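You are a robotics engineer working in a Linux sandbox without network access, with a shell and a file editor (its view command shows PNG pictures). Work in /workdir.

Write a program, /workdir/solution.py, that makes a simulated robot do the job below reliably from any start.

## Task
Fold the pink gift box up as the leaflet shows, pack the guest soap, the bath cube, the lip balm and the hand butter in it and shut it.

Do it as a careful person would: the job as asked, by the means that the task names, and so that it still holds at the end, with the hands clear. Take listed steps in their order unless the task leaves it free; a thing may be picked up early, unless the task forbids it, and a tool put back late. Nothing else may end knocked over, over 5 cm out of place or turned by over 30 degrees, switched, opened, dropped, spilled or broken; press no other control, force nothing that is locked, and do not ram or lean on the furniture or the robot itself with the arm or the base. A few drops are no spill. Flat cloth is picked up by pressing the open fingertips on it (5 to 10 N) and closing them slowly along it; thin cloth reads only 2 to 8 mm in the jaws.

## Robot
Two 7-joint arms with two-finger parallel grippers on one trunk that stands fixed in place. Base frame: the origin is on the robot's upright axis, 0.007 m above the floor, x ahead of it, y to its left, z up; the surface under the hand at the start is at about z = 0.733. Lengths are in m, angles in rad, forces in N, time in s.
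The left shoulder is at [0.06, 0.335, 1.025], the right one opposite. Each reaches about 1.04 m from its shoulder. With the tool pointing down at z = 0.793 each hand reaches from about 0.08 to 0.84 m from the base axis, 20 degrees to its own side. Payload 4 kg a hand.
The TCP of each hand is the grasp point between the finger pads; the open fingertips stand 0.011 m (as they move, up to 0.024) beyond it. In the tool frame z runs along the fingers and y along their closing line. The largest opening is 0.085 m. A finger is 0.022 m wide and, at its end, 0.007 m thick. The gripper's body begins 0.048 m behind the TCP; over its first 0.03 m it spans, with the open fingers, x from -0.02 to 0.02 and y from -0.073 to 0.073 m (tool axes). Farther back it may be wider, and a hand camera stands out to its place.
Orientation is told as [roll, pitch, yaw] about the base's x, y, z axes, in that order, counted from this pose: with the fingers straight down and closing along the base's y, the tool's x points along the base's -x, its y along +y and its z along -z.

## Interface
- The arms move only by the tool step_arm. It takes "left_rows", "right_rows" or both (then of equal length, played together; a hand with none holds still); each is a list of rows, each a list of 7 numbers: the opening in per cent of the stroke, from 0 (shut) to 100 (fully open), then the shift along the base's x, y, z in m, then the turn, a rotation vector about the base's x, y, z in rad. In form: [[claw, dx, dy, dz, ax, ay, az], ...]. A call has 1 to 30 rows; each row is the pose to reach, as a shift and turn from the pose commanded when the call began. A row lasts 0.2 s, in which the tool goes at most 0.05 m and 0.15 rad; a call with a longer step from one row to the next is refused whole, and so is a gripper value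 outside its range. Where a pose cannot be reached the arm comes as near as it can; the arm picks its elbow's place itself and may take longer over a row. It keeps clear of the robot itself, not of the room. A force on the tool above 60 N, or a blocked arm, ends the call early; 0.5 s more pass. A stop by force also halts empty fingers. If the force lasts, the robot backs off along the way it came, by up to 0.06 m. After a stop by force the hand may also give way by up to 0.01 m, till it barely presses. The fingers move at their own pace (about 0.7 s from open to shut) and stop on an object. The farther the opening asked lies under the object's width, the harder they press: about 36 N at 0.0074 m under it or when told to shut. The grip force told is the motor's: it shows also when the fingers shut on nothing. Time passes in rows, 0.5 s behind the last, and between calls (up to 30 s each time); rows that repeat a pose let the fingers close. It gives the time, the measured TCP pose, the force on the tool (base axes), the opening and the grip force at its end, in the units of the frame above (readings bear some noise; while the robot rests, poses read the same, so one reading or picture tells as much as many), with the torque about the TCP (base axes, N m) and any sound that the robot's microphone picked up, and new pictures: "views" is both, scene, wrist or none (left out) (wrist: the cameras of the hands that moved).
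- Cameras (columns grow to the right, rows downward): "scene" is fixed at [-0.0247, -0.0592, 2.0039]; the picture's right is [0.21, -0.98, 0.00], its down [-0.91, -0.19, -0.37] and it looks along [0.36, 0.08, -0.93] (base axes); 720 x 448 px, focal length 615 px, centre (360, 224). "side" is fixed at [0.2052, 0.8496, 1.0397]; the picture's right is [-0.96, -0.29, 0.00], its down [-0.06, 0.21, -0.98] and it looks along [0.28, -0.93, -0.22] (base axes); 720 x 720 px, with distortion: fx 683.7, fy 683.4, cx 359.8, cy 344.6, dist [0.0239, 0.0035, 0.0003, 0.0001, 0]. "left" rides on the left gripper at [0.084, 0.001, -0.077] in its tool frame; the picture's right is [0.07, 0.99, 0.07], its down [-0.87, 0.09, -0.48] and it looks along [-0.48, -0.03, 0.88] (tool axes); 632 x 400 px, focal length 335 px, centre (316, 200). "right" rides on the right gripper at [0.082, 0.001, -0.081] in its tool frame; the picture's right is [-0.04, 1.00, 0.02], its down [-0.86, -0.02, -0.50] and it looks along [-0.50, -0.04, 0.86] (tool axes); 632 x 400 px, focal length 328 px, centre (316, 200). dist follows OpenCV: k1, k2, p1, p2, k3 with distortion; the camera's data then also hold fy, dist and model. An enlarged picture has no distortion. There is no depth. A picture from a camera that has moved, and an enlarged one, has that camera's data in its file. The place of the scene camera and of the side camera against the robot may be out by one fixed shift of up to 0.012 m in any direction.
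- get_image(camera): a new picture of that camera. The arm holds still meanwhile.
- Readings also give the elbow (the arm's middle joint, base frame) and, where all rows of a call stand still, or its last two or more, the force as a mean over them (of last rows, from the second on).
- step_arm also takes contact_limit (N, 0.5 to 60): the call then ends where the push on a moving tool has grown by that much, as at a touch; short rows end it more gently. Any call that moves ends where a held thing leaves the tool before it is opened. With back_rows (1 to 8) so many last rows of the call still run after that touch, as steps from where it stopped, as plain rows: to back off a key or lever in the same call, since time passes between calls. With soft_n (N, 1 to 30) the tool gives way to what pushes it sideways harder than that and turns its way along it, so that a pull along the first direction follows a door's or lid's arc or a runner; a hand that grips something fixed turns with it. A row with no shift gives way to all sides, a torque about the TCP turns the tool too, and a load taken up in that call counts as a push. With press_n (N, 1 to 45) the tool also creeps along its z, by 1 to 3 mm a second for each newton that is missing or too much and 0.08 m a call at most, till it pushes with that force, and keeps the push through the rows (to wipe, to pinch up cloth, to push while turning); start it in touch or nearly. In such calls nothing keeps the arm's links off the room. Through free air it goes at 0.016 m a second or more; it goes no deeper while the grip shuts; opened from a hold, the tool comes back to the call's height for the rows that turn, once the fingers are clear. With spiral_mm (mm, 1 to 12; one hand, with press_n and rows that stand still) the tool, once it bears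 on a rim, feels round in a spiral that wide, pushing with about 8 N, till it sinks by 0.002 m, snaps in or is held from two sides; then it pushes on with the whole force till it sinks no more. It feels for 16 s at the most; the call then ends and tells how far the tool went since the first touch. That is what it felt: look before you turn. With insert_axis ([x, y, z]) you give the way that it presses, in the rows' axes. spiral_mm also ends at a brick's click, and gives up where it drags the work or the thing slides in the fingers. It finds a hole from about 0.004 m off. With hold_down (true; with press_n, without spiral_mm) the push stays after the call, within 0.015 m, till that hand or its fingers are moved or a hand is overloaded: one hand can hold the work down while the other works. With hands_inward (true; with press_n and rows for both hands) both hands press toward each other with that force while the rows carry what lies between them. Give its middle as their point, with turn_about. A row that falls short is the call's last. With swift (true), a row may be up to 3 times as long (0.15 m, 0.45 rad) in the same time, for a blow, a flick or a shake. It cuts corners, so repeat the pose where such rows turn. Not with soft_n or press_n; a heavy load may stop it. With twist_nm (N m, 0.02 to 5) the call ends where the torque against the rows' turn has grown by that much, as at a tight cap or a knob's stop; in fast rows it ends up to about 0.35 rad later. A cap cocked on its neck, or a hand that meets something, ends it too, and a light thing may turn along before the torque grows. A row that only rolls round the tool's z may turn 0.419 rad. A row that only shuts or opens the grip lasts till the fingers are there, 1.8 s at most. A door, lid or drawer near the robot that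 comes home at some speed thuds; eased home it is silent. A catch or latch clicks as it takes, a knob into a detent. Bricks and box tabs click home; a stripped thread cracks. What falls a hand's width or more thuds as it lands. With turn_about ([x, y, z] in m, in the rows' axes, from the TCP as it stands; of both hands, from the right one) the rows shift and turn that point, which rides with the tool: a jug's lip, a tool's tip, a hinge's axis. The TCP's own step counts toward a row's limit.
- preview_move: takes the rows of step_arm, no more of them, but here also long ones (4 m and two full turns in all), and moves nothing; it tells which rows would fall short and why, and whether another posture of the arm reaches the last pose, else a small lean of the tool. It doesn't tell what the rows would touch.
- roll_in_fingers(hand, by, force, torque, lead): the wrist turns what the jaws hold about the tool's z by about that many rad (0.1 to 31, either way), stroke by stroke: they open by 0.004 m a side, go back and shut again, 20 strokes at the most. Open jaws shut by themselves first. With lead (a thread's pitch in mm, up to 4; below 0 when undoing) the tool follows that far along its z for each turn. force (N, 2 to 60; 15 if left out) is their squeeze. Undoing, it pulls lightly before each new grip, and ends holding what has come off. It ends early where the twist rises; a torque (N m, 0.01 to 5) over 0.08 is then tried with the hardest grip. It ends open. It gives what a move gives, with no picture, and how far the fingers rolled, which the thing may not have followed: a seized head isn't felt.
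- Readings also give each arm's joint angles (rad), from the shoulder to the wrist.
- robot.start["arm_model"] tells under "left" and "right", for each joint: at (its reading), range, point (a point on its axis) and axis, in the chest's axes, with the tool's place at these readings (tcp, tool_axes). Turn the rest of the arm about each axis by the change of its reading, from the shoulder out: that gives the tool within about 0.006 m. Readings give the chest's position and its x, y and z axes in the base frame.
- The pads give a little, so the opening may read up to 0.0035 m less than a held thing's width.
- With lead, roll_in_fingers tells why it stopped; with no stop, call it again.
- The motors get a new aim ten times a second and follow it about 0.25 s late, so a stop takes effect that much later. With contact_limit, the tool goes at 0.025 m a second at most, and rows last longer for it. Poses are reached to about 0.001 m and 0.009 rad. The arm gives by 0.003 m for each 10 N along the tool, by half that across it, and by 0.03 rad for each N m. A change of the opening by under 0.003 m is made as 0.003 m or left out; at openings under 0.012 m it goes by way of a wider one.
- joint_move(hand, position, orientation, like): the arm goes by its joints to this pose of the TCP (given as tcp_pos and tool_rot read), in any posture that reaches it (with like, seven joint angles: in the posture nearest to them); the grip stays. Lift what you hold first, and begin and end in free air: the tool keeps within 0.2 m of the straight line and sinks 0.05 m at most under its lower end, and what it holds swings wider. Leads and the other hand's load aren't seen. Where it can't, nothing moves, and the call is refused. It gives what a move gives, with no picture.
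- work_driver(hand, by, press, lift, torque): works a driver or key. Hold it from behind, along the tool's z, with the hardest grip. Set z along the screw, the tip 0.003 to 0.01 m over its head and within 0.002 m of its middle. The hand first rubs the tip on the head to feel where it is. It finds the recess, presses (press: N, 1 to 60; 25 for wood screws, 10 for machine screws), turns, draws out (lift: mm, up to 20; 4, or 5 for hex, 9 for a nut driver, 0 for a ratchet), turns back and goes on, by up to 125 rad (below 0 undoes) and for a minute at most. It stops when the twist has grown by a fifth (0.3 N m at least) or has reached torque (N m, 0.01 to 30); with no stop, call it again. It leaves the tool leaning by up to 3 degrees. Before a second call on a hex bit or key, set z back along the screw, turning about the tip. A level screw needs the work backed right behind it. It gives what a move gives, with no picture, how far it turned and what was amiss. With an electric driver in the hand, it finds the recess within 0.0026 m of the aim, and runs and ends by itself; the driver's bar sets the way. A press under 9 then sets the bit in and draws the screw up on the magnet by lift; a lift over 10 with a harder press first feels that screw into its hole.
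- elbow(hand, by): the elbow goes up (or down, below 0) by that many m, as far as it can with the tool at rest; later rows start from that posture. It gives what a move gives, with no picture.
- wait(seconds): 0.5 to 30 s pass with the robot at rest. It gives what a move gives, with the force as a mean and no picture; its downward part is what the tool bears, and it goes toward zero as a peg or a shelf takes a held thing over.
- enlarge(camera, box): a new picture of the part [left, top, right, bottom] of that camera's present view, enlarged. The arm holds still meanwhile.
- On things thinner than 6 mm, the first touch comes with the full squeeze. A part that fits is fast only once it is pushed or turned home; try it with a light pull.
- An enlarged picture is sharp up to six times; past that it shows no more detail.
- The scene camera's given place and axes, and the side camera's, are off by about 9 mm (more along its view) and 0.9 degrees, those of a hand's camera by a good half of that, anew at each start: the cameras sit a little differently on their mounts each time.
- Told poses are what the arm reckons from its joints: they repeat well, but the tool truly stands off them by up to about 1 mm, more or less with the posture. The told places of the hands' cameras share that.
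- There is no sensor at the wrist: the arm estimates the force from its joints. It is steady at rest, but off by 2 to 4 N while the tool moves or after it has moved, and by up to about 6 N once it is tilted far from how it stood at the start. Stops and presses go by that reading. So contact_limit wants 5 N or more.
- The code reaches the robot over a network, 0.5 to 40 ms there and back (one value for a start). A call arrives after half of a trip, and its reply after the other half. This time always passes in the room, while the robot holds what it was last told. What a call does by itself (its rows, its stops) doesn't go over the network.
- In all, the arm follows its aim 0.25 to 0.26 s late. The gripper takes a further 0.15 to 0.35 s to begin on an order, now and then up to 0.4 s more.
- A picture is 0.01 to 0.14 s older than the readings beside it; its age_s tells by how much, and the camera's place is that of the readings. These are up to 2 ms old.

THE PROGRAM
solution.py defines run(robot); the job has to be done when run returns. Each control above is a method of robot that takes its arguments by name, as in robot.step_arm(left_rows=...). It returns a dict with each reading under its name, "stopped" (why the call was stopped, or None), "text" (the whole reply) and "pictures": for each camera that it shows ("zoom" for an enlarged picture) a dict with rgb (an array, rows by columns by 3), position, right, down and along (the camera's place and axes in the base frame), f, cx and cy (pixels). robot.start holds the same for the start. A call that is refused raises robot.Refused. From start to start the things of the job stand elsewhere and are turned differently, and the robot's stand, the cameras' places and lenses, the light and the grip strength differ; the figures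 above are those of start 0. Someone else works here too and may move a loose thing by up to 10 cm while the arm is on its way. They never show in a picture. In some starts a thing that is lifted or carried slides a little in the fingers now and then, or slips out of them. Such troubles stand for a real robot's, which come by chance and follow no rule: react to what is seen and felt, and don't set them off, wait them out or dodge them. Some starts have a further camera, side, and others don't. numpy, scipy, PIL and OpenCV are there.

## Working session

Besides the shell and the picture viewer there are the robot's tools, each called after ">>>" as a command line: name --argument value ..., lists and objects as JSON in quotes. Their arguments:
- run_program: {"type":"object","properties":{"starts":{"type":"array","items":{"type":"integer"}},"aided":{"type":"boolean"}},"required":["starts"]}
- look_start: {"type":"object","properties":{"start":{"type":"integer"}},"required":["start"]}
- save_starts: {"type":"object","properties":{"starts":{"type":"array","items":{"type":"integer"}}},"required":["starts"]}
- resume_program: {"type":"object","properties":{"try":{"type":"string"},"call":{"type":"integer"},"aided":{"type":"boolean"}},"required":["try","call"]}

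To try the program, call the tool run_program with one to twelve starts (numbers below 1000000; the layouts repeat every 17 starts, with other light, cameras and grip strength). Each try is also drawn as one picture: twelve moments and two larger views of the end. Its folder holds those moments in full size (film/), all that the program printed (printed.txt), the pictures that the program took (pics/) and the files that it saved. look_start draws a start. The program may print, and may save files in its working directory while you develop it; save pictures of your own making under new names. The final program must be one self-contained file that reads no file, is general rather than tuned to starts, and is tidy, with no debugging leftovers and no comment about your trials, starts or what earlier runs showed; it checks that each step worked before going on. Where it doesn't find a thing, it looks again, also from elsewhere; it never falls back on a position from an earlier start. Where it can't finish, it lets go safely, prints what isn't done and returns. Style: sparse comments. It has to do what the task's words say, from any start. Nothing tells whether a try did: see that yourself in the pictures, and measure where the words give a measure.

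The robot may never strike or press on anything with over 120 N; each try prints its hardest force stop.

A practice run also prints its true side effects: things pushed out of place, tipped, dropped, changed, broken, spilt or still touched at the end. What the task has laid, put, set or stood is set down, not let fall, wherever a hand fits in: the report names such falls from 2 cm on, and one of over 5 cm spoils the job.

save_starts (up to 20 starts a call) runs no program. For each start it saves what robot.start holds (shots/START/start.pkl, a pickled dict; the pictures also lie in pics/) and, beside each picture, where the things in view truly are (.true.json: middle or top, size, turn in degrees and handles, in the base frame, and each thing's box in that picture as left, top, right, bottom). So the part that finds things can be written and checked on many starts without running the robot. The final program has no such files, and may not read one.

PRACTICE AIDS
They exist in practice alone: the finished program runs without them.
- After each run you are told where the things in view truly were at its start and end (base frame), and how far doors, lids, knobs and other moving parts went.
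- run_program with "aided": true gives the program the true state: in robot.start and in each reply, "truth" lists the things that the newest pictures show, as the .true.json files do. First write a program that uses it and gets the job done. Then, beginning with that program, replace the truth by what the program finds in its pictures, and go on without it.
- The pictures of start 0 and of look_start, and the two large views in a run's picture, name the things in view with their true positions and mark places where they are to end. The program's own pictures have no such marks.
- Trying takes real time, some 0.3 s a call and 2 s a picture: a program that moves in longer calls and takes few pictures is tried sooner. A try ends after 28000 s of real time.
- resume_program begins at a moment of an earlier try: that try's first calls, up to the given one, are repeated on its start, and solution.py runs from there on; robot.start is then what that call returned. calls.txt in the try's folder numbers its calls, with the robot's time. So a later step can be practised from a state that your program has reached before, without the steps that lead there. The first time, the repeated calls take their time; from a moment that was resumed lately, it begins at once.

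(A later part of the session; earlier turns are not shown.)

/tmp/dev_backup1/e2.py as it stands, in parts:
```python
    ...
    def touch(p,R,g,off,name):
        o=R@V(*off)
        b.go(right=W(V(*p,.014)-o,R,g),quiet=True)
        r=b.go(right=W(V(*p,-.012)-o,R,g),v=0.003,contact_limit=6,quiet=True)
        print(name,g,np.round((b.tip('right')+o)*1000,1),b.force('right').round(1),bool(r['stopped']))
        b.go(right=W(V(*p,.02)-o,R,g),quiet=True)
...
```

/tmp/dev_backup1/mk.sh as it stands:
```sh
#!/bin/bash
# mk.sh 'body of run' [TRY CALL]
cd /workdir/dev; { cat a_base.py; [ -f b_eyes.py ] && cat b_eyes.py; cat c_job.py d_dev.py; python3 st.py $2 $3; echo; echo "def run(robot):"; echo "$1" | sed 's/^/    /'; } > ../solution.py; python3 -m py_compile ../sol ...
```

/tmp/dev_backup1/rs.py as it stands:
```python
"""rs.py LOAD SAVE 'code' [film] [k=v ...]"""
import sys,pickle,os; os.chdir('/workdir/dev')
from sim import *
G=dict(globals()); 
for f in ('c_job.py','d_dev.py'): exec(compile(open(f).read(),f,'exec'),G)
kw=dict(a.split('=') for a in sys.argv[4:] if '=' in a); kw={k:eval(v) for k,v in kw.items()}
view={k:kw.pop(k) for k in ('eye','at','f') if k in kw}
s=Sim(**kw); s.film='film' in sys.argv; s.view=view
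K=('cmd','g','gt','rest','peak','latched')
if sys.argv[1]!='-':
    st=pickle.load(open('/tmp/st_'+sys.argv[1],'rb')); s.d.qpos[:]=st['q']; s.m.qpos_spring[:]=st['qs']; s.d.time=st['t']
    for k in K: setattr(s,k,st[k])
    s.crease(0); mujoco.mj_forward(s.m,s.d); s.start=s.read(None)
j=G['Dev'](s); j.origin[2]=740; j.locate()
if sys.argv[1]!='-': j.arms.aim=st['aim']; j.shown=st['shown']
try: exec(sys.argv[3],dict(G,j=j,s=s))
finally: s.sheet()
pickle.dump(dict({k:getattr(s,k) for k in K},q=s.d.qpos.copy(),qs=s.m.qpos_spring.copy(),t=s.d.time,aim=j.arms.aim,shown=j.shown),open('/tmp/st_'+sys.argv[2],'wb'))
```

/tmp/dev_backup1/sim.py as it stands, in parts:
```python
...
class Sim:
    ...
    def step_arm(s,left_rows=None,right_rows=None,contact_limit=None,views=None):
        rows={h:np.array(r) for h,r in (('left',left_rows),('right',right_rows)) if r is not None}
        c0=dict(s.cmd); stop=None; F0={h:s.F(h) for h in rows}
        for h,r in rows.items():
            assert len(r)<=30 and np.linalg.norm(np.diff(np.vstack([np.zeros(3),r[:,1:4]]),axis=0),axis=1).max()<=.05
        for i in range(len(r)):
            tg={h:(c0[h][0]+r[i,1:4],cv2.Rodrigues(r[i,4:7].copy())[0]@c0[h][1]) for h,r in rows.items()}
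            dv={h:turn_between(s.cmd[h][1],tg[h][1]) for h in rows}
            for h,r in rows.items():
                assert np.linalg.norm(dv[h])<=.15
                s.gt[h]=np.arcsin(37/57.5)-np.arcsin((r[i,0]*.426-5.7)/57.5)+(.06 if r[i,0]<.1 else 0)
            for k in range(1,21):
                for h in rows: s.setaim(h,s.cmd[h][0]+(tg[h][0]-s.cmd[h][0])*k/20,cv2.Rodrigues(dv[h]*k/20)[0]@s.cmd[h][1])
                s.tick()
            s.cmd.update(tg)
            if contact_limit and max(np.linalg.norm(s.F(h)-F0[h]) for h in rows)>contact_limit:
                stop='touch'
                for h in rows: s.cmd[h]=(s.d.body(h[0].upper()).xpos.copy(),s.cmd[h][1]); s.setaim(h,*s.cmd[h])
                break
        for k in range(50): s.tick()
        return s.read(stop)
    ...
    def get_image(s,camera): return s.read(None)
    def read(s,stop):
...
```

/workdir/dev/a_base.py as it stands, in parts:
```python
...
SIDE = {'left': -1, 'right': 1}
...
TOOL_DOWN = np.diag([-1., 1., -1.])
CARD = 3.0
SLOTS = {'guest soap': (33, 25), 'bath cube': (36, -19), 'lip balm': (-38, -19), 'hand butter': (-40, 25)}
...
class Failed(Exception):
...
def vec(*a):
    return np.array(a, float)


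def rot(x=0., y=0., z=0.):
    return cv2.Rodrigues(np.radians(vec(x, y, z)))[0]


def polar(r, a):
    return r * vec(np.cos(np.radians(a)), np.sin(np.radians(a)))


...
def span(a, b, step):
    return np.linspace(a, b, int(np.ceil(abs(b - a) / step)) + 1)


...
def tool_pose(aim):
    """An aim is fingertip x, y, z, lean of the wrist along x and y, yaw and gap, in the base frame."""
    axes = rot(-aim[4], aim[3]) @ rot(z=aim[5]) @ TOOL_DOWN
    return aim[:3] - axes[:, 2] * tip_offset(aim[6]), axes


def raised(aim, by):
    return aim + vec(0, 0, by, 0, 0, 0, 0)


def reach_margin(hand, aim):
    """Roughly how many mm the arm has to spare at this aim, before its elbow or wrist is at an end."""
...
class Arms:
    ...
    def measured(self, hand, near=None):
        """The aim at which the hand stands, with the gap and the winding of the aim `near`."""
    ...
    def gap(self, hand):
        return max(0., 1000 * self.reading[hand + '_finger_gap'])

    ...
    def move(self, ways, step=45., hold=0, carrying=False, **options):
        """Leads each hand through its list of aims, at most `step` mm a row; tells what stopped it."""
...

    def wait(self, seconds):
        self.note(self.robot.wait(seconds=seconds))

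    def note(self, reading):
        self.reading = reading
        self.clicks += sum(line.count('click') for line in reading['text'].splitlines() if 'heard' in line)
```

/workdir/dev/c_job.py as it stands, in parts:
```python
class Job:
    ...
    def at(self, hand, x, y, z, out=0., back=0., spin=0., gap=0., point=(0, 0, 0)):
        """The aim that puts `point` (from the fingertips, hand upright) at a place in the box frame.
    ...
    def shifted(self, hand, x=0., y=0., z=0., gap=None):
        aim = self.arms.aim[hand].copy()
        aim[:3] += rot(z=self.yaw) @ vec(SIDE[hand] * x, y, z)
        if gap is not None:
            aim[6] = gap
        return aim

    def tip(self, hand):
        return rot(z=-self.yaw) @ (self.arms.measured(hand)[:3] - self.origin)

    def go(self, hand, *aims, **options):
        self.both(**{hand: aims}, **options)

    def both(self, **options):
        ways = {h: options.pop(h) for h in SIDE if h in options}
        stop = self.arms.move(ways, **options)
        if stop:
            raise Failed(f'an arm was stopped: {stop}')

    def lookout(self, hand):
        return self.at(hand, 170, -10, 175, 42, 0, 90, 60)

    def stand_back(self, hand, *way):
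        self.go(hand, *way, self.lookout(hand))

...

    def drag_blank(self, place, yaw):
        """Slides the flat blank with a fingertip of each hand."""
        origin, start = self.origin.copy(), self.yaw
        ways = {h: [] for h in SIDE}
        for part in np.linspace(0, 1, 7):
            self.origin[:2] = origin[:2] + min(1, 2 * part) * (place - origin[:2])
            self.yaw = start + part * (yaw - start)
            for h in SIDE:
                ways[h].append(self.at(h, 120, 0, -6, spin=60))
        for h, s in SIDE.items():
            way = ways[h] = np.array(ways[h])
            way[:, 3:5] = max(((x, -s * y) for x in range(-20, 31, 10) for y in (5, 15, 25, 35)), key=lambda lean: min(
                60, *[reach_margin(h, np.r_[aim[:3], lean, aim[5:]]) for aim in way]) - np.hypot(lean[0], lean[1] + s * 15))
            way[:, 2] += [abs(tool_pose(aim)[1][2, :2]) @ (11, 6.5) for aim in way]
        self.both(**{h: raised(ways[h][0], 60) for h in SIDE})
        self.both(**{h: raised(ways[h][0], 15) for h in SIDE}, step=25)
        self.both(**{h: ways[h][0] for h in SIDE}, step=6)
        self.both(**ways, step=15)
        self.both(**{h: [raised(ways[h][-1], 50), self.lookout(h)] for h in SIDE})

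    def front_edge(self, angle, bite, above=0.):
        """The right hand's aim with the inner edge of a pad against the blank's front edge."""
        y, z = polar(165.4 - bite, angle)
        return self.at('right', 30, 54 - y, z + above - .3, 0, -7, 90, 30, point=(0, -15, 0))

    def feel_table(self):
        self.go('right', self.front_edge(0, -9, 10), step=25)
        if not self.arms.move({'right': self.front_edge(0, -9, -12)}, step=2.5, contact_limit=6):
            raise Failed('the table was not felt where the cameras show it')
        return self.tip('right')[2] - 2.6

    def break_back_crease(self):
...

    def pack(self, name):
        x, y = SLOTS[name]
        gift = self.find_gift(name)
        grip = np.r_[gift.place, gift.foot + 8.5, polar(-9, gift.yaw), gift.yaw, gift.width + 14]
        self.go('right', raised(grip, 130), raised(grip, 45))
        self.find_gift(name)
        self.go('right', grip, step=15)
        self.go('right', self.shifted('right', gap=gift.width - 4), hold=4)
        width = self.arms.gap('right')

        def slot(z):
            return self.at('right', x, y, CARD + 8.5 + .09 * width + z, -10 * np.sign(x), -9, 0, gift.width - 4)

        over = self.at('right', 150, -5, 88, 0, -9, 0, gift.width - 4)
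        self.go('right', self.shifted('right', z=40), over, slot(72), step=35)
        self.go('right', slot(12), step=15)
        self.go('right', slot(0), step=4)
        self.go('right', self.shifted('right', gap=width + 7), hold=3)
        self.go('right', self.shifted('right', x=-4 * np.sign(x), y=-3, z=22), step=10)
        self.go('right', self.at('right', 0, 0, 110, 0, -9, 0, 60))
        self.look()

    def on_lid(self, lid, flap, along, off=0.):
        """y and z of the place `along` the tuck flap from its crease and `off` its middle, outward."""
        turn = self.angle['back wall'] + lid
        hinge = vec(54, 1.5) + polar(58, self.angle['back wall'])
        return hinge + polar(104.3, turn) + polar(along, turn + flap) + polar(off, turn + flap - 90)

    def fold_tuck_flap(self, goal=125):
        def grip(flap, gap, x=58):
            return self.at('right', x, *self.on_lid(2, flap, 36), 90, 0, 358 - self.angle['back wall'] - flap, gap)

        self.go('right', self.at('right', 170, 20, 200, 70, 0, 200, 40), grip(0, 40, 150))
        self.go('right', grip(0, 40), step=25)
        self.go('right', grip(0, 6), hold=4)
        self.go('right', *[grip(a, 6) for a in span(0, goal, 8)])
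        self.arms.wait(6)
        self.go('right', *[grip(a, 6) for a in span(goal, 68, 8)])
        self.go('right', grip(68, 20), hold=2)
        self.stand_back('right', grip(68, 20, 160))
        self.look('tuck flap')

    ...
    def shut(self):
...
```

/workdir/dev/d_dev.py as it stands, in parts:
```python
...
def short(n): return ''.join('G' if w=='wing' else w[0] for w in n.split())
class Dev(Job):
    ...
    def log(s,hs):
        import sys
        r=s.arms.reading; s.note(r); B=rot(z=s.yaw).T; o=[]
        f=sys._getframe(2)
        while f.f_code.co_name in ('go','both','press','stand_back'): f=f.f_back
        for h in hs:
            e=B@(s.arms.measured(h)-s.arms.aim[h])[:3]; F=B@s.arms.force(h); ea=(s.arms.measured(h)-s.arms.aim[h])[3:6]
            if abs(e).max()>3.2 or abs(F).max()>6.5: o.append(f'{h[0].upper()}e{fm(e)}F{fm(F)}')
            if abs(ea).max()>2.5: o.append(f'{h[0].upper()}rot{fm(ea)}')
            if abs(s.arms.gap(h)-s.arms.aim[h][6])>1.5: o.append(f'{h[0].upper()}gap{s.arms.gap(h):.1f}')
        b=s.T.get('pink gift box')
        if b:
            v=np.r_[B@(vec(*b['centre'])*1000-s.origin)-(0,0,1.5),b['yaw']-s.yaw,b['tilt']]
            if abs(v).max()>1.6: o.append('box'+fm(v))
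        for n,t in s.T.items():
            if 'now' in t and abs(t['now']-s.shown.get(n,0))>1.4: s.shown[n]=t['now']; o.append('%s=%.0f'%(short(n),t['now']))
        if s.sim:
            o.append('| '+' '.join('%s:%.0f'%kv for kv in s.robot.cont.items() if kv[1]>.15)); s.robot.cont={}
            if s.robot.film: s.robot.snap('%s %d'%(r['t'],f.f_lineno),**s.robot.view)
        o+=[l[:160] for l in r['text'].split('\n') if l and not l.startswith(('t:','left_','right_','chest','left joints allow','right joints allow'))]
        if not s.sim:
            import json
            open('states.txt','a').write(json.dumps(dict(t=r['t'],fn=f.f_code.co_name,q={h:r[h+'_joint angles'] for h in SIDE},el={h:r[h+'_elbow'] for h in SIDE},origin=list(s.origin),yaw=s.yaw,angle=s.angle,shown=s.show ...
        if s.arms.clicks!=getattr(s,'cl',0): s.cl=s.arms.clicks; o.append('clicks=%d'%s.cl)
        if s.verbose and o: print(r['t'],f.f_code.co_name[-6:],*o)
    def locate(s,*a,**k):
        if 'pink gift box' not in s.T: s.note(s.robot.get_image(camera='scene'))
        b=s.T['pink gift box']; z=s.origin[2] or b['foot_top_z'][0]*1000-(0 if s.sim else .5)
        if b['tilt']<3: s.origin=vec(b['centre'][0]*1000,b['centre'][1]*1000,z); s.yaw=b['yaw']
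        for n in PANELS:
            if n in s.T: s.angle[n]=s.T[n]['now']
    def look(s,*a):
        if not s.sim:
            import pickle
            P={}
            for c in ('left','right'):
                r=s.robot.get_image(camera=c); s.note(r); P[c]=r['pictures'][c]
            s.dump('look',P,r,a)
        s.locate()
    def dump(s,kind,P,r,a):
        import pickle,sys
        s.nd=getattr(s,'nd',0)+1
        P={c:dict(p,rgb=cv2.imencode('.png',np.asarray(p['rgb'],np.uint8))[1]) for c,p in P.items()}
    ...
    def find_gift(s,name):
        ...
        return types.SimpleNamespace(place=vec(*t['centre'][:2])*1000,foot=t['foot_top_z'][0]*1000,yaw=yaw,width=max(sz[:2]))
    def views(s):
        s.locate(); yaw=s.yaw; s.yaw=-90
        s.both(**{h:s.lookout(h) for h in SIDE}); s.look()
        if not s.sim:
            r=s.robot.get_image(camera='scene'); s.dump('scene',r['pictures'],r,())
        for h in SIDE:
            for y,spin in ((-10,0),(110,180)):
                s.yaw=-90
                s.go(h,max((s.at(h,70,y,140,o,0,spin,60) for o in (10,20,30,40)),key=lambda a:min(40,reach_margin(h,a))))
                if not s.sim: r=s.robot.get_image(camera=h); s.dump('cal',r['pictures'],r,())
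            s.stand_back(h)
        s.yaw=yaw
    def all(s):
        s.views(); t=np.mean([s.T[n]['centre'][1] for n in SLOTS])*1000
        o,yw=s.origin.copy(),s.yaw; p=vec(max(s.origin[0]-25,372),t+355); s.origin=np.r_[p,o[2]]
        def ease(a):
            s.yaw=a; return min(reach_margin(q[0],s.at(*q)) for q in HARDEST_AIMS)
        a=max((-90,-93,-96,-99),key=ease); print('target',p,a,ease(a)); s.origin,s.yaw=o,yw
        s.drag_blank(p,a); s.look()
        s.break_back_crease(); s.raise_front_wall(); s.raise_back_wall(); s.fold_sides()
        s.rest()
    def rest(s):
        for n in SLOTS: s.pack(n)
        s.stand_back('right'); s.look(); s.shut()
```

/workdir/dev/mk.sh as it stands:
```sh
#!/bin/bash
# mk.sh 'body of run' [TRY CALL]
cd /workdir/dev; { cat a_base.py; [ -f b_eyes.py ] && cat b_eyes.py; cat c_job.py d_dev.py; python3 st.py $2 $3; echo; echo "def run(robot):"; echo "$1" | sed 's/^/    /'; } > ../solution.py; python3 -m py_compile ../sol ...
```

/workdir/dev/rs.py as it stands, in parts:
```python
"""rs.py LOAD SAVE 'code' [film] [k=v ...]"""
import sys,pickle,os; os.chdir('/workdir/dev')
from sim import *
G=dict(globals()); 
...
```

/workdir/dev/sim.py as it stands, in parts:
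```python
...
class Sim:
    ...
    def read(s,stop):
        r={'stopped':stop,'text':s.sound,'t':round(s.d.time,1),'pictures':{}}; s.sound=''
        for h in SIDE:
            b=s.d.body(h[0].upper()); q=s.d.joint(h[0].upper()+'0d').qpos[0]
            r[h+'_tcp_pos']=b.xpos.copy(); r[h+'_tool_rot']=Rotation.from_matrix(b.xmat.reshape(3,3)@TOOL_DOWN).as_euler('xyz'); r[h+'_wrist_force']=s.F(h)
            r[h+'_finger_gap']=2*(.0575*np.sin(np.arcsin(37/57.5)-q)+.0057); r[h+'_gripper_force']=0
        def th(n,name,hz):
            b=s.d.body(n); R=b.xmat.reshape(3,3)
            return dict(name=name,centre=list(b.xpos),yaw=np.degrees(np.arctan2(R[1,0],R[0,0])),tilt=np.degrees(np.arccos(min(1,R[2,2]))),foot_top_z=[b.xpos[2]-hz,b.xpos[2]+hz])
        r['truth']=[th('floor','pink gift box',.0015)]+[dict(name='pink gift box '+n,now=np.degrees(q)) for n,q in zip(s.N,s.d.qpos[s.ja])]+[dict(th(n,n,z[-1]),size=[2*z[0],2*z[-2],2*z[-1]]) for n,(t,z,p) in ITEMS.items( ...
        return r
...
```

View /tmp/m.png

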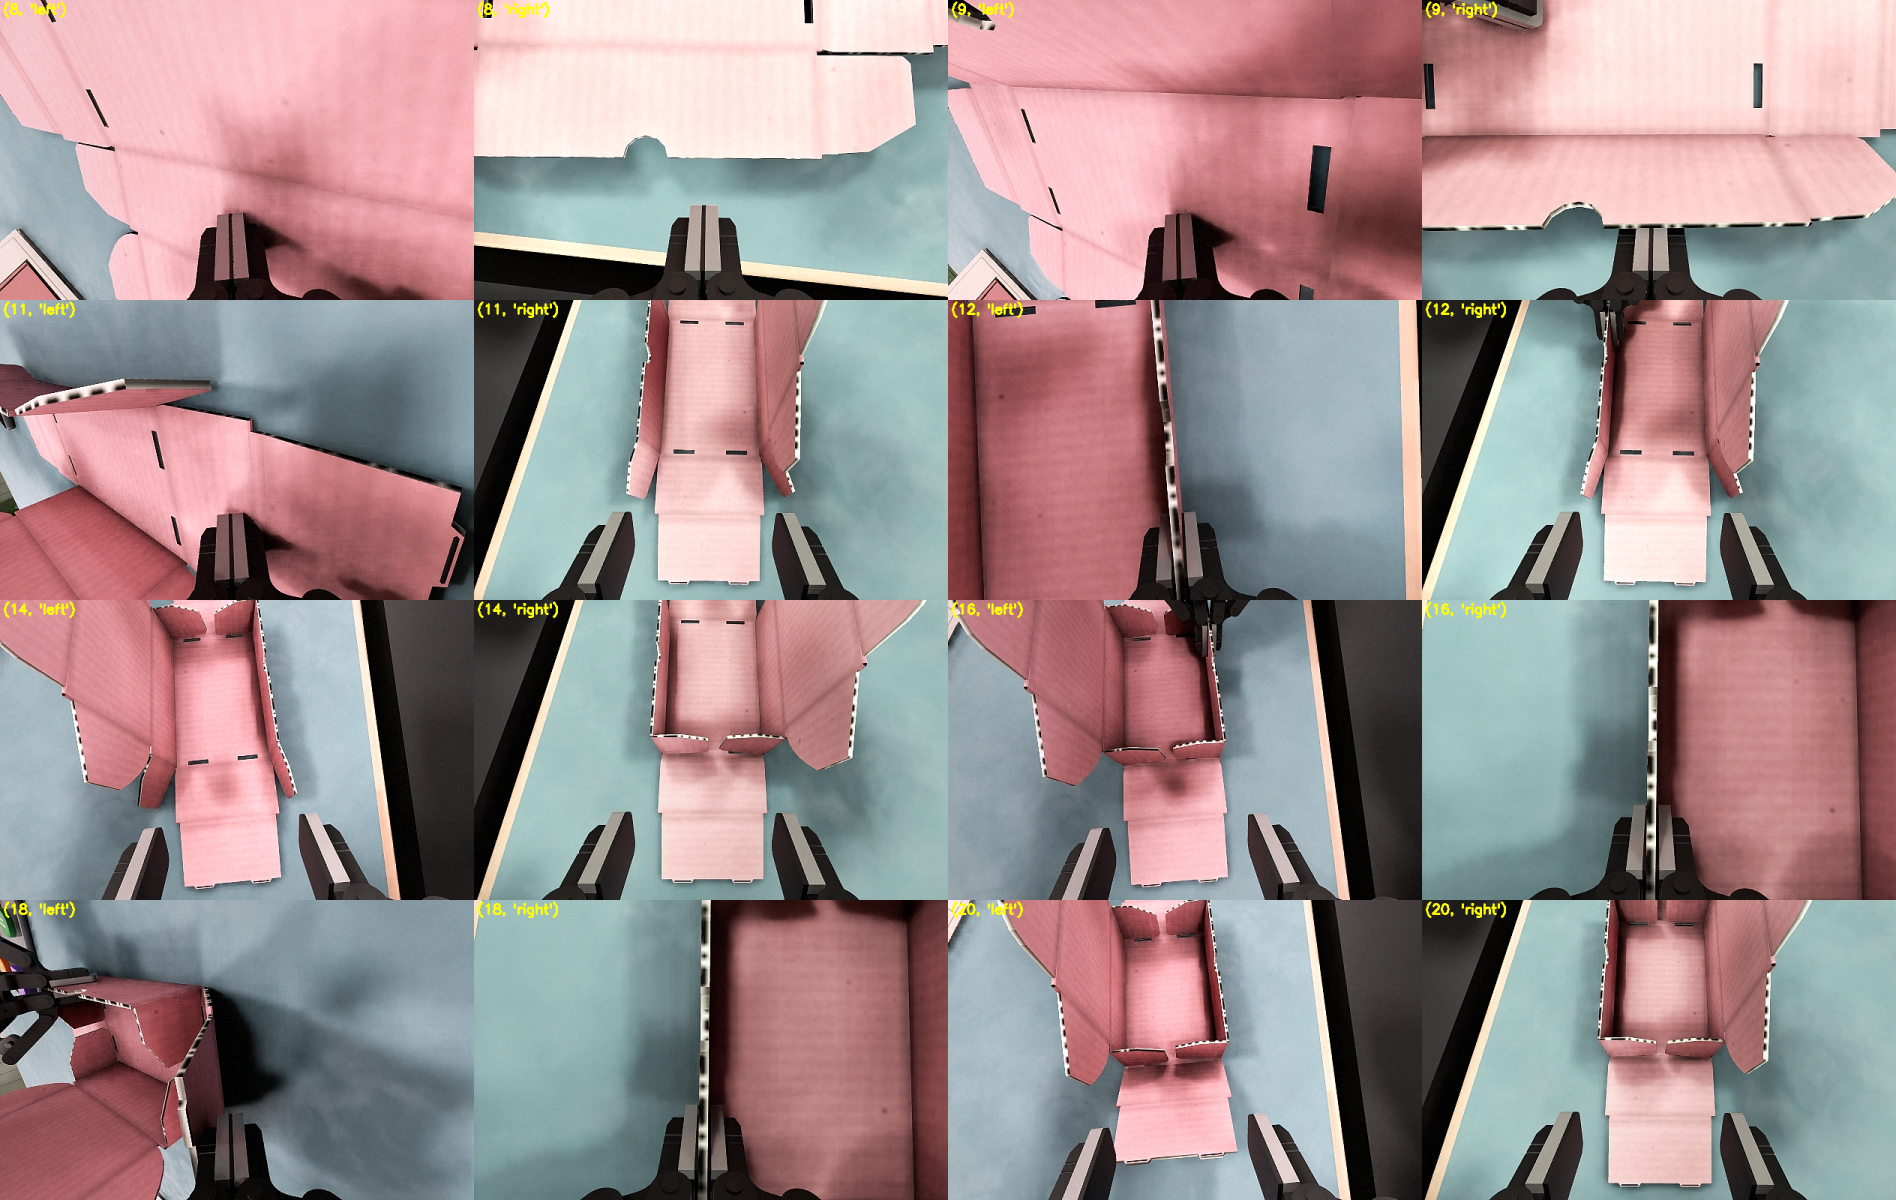

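```bash
cd /workdir/dev && python3 - <<'E'
s=open('a_base.py').read()
s=s.replace("""    def wait(self, seconds):""","""    def unwind(self, hand, aim):
        \"\"\"Goes to the aim by the joints, into the posture with the elbow up and out.\"\"\"
        place, axes = tool_pose(aim)
        angles = Rotation.from_matrix(axes @ TOOL_DOWN).as_euler('xyz')
        self.note(self.robot.joint_move(hand=hand, position=(place / 1000).tolist(), orientation=angles.tolist(),
                                        like=[-.5, .4, -.8, 1.7, .3, 1.3, 1.2]))
        self.aim[hand] = self.measured(hand, aim)

    def lift_elbow(self, hand):
        if self.reading[hand + '_elbow'][2] < .97:
            self.note(self.robot.elbow(hand=hand, by=.12))

    def wait(self, seconds):""")
open('a_base.py','w').write(s)

s=open('c_job.py').read()
s=s.replace("""    def drag_blank(self""","""    def park(self):
        \"\"\"Takes both hands to the sides, where their cameras overlook the table.\"\"\"
        aims = {h: vec(410, 170 - 300 * s, 1000, 0, -35 * s, -90 * s, 85) for h, s in SIDE.items()}
        for hand in sorted(SIDE, key=lambda h: SIDE[h] * self.arms.aim[h][1]):
            if self.arms.reading[hand + '_joint angles'][6] < 0:
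                self.arms.unwind(hand, aims[hand])
            else:
                self.go(hand, aims[hand])

    def drag_blank(self""")
s=s.replace("""        self.both(**{h: raised(ways[h][0], 15) for h in SIDE}, step=25)
        self.both(**{h: ways[h][0] for h in SIDE}, step=6)
        self.both(**ways, step=15)
""","""        self.both(**{h: raised(ways[h][0], 18) for h in SIDE}, step=25)
        felt = {h: self.touch(h, raised(ways[h][0], -15)) - ways[h][0, 2] for h in SIDE}
        self.origin[2] += np.mean(list(felt.values()))
        self.both(**{h: raised(ways[h], felt[h] - 9) for h in SIDE}, step=12)
""")
s=s.replace("ways[h].append(self.at(h, 120, 0, -6, spin=60))","ways[h].append(self.at(h, 120, 0, CARD, spin=60))")
s=s.replace("""        if not self.arms.move({'right': self.front_edge(0, -9, -12)}, step=2.5, contact_limit=6):
            raise Failed('the table was not felt where the cameras show it')
        return self.tip('right')[2] - 2.6
""","""        return self.touch('right', self.front_edge(0, -9, -12)) - self.origin[2] - 2.6
""")
s=s.replace("""    def park(self):""","""    def touch(self, hand, aim):
        \"\"\"Lowers the hand toward the aim till it meets something; gives the height of its fingertips.\"\"\"
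        if 'force' not in (self.arms.move({hand: aim}, step=2.5, contact_limit=6) or ''):
            raise Failed('the table was not felt where the cameras show it')
        return self.arms.measured(hand)[2]

    def park(self):""")
i=s.index("    def pack(self"); j=s.index("    def on_lid(self")
s=s[:i]+'''    def pack(self, name):
        x, y = SLOTS[name]
        self.go('right', self.over_tray())
        gift = self.find_gift(name)
        grip = np.r_[gift.place, gift.foot + 9.5, polar(-14, gift.yaw), gift.yaw, gift.width + 16]
        self.go('right', raised(grip, 130), raised(grip, 45))
        gift = self.find_gift(name)
        grip[:2] = gift.place
        self.go('right', raised(grip, 45), grip, step=15)
        self.go('right', self.shifted('right', gap=gift.width - 4), hold=4)
        width = self.arms.gap('right')

        def slot(z):
            return self.at('right', x, y, CARD + 9.5 + .09 * width + z, -10 * np.sign(x), -14, 0, gift.width - 4)

        over = self.at('right', 150, -10, 88, 0, -14, 0, gift.width - 4)
        self.go('right', self.shifted('right', z=40), over, slot(72), step=35)
        self.look()
        self.go('right', slot(12), step=15)
        self.go('right', slot(0), step=4)
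        self.go('right', self.shifted('right', gap=width + 7), hold=3)
        self.go('right', self.shifted('right', x=-4 * np.sign(x), y=-3, z=22), step=10)
        self.go('right', self.at('right', 0, 0, 110, 0, -14, 0, 60))
        self.look()
        self.stand_back('right', self.at('right', 120, -30, 150, 20, -14, 0, 60))
        self.look()

'''+s[j:]
s=s.replace("""        self.go('right', *[grip(a, 6) for a in span(0, goal, 8)])
""","""        for part in np.array_split(span(0, goal, 8), 3):
            self.arms.lift_elbow('right')
            self.go('right', *[grip(a, 6) for a in part])
""")
open('c_job.py','w').write(s)

s=open('d_dev.py').read()
s=s.replace("        if s.verbose and o: print(r['t'],f.f_code.co_name[-6:],*o)","        if s.verbose and o: s.say(r['t'],f.f_code.co_name[-6:],*o)\n    def say(s,*o): print(*o,file=None if s.sim else open('log.txt','a'))")
s=s.replace("if abs(s.arms.gap(h)-s.arms.aim[h][6])>1.5:","if abs(s.arms.gap(h)-s.arms.aim[h][6])>4.7:")
i=s.index("    def views(s)"); j=s.index("        o,yw=")
s=s[:i]+'''    def over_tray(s): return np.r_[s.tray+(0,-40),s.origin[2]+150,0,-25,-90,70]
    def full(s):
        if s.sim: return
        P={}
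        for c in ('left','right','scene'):
            r=s.robot.get_image(camera=c); s.note(r); P[c]=r['pictures'][c]
        s.dump('full',P,r,())
    def views(s):
        for h in SIDE:
            for y,spin in ((-10,0),(110,180)):
                s.go(h,max((s.at(h,70,y,140,o,0,spin,60) for o in (10,20,30,40)),key=lambda a:min(40,reach_margin(h,a))))
                if not s.sim: r=s.robot.get_image(camera=h); s.dump('cal',r['pictures'],r,())
            s.stand_back(h)
    def all(s):
        if not s.sim: s.park()
        s.full(); s.locate(); yaw=s.yaw; s.yaw=-90
        s.both(**{h:s.lookout(h) for h in SIDE}); s.yaw=yaw; s.full(); s.locate()
        s.tray=np.mean([s.T[n]['centre'][:2] for n in SLOTS if n in s.T],0)*1000; t=s.tray[1]
'''+s[j:]
s=s.replace("print('target',p,a,ease(a))","s.say('target',p,a,ease(a))")
s=s.replace("s.drag_blank(p,a); s.look()","z=o[2]; s.drag_blank(p,a); s.say('felt',s.origin[2]-z); s.origin[2]=z; s.full(); s.locate(); s.views()")
s=s.replace("        s.stand_back('right'); s.look(); s.shut()","""        s.full(); s.shut(); s.full()
        print([(n[-4:],(rot(z=-s.yaw)@(vec(*s.T[n]['centre'])*1000-s.origin)).round().tolist()) for n in SLOTS],*['%s=%.0f'%(short(n),t['now']) for n,t in s.T.items() if 'now' in t])""")
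open('d_dev.py','w').write(s)
s=open('sim.py').read()
s=s.replace("r[h+'_gripper_force']=0","r[h+'_gripper_force']=0; r[h+'_elbow']=[0,0,1.3]")
open('sim.py','w').write(s)
E
python3 rs.py - z 'j.all()' > /tmp/o.txt 2>&1; tail -3 /tmp/o.txt | cut -c1-320; grep -E "felt|pack.*(cam|body|wrist|lnk|knu|cpl|drv)" /tmp/o.txt | cut -c1-200; ./mk.sh 'j=Dev(robot); j.all()'
```

```text
  File "c_job.py", line 53, in touch
    raise Failed('the table was not felt where the cameras show it')
a_base.Failed: the table was not felt where the cameras show it
    z=o[2]; s.drag_blank(p,a); s.say('felt',s.origin[2]-z); s.origin[2]=z; s.full(); s.locate(); s.views()
    felt = {h: self.touch(h, raised(ways[h][0], -15)) - ways[h][0, 2] for h in SIDE}
    raise Failed('the table was not felt where the cameras show it')
a_base.Failed: the table was not felt where the cameras show it
```

```bash
cd /workdir/dev && sed -i "s/stop='touch'/stop='stopped in row %d: force'%(i+1)/" sim.py && python3 rs.py - z 'j.all()' > /tmp/o.txt 2>&1; tail -3 /tmp/o.txt | cut -c1-320; grep -E "felt|pack.*(cam|body|wrist|lnk|knu|cpl|drv)" /tmp/o.txt | cut -c1-200; ./mk.sh 'j=Dev(robot); j.all()'
```

```text
410.9 lid_in box[0 -6 0 -2 0] l=87 | f/soap:1 cube/f:1 balm/f:0 butter/f:0 fw/tf:1 lfe/low:0 lfe/lwt:1 lbe/liw:0 Lpad/lwt:34 bw/lwt:1 bw/rwt:0 bw/liw:0
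412.6 shut tf=91 | f/soap:0 cube/f:0 balm/f:0 butter/f:0 fw/tf:1 lfe/lwt:0 bw/lwt:1 bw/rwt:0 Lpad/lwt:26 bw/liw:0
[('soap', [30.0, 31.0, 14.0]), ('cube', [35.0, -22.0, 15.0]), ('balm', [-40.0, -21.0, 13.0]), ('tter', [-44.0, 31.0, 15.0])] fw=83 lfe=90 rfe=90 bw=91 l=87 tf=91 llG=93 rlG=92 lbe=90 rbe=90 low=90 lwt=90 liw=90 row=90 rwt=90 riw=90
felt 0.1978878959935173
```

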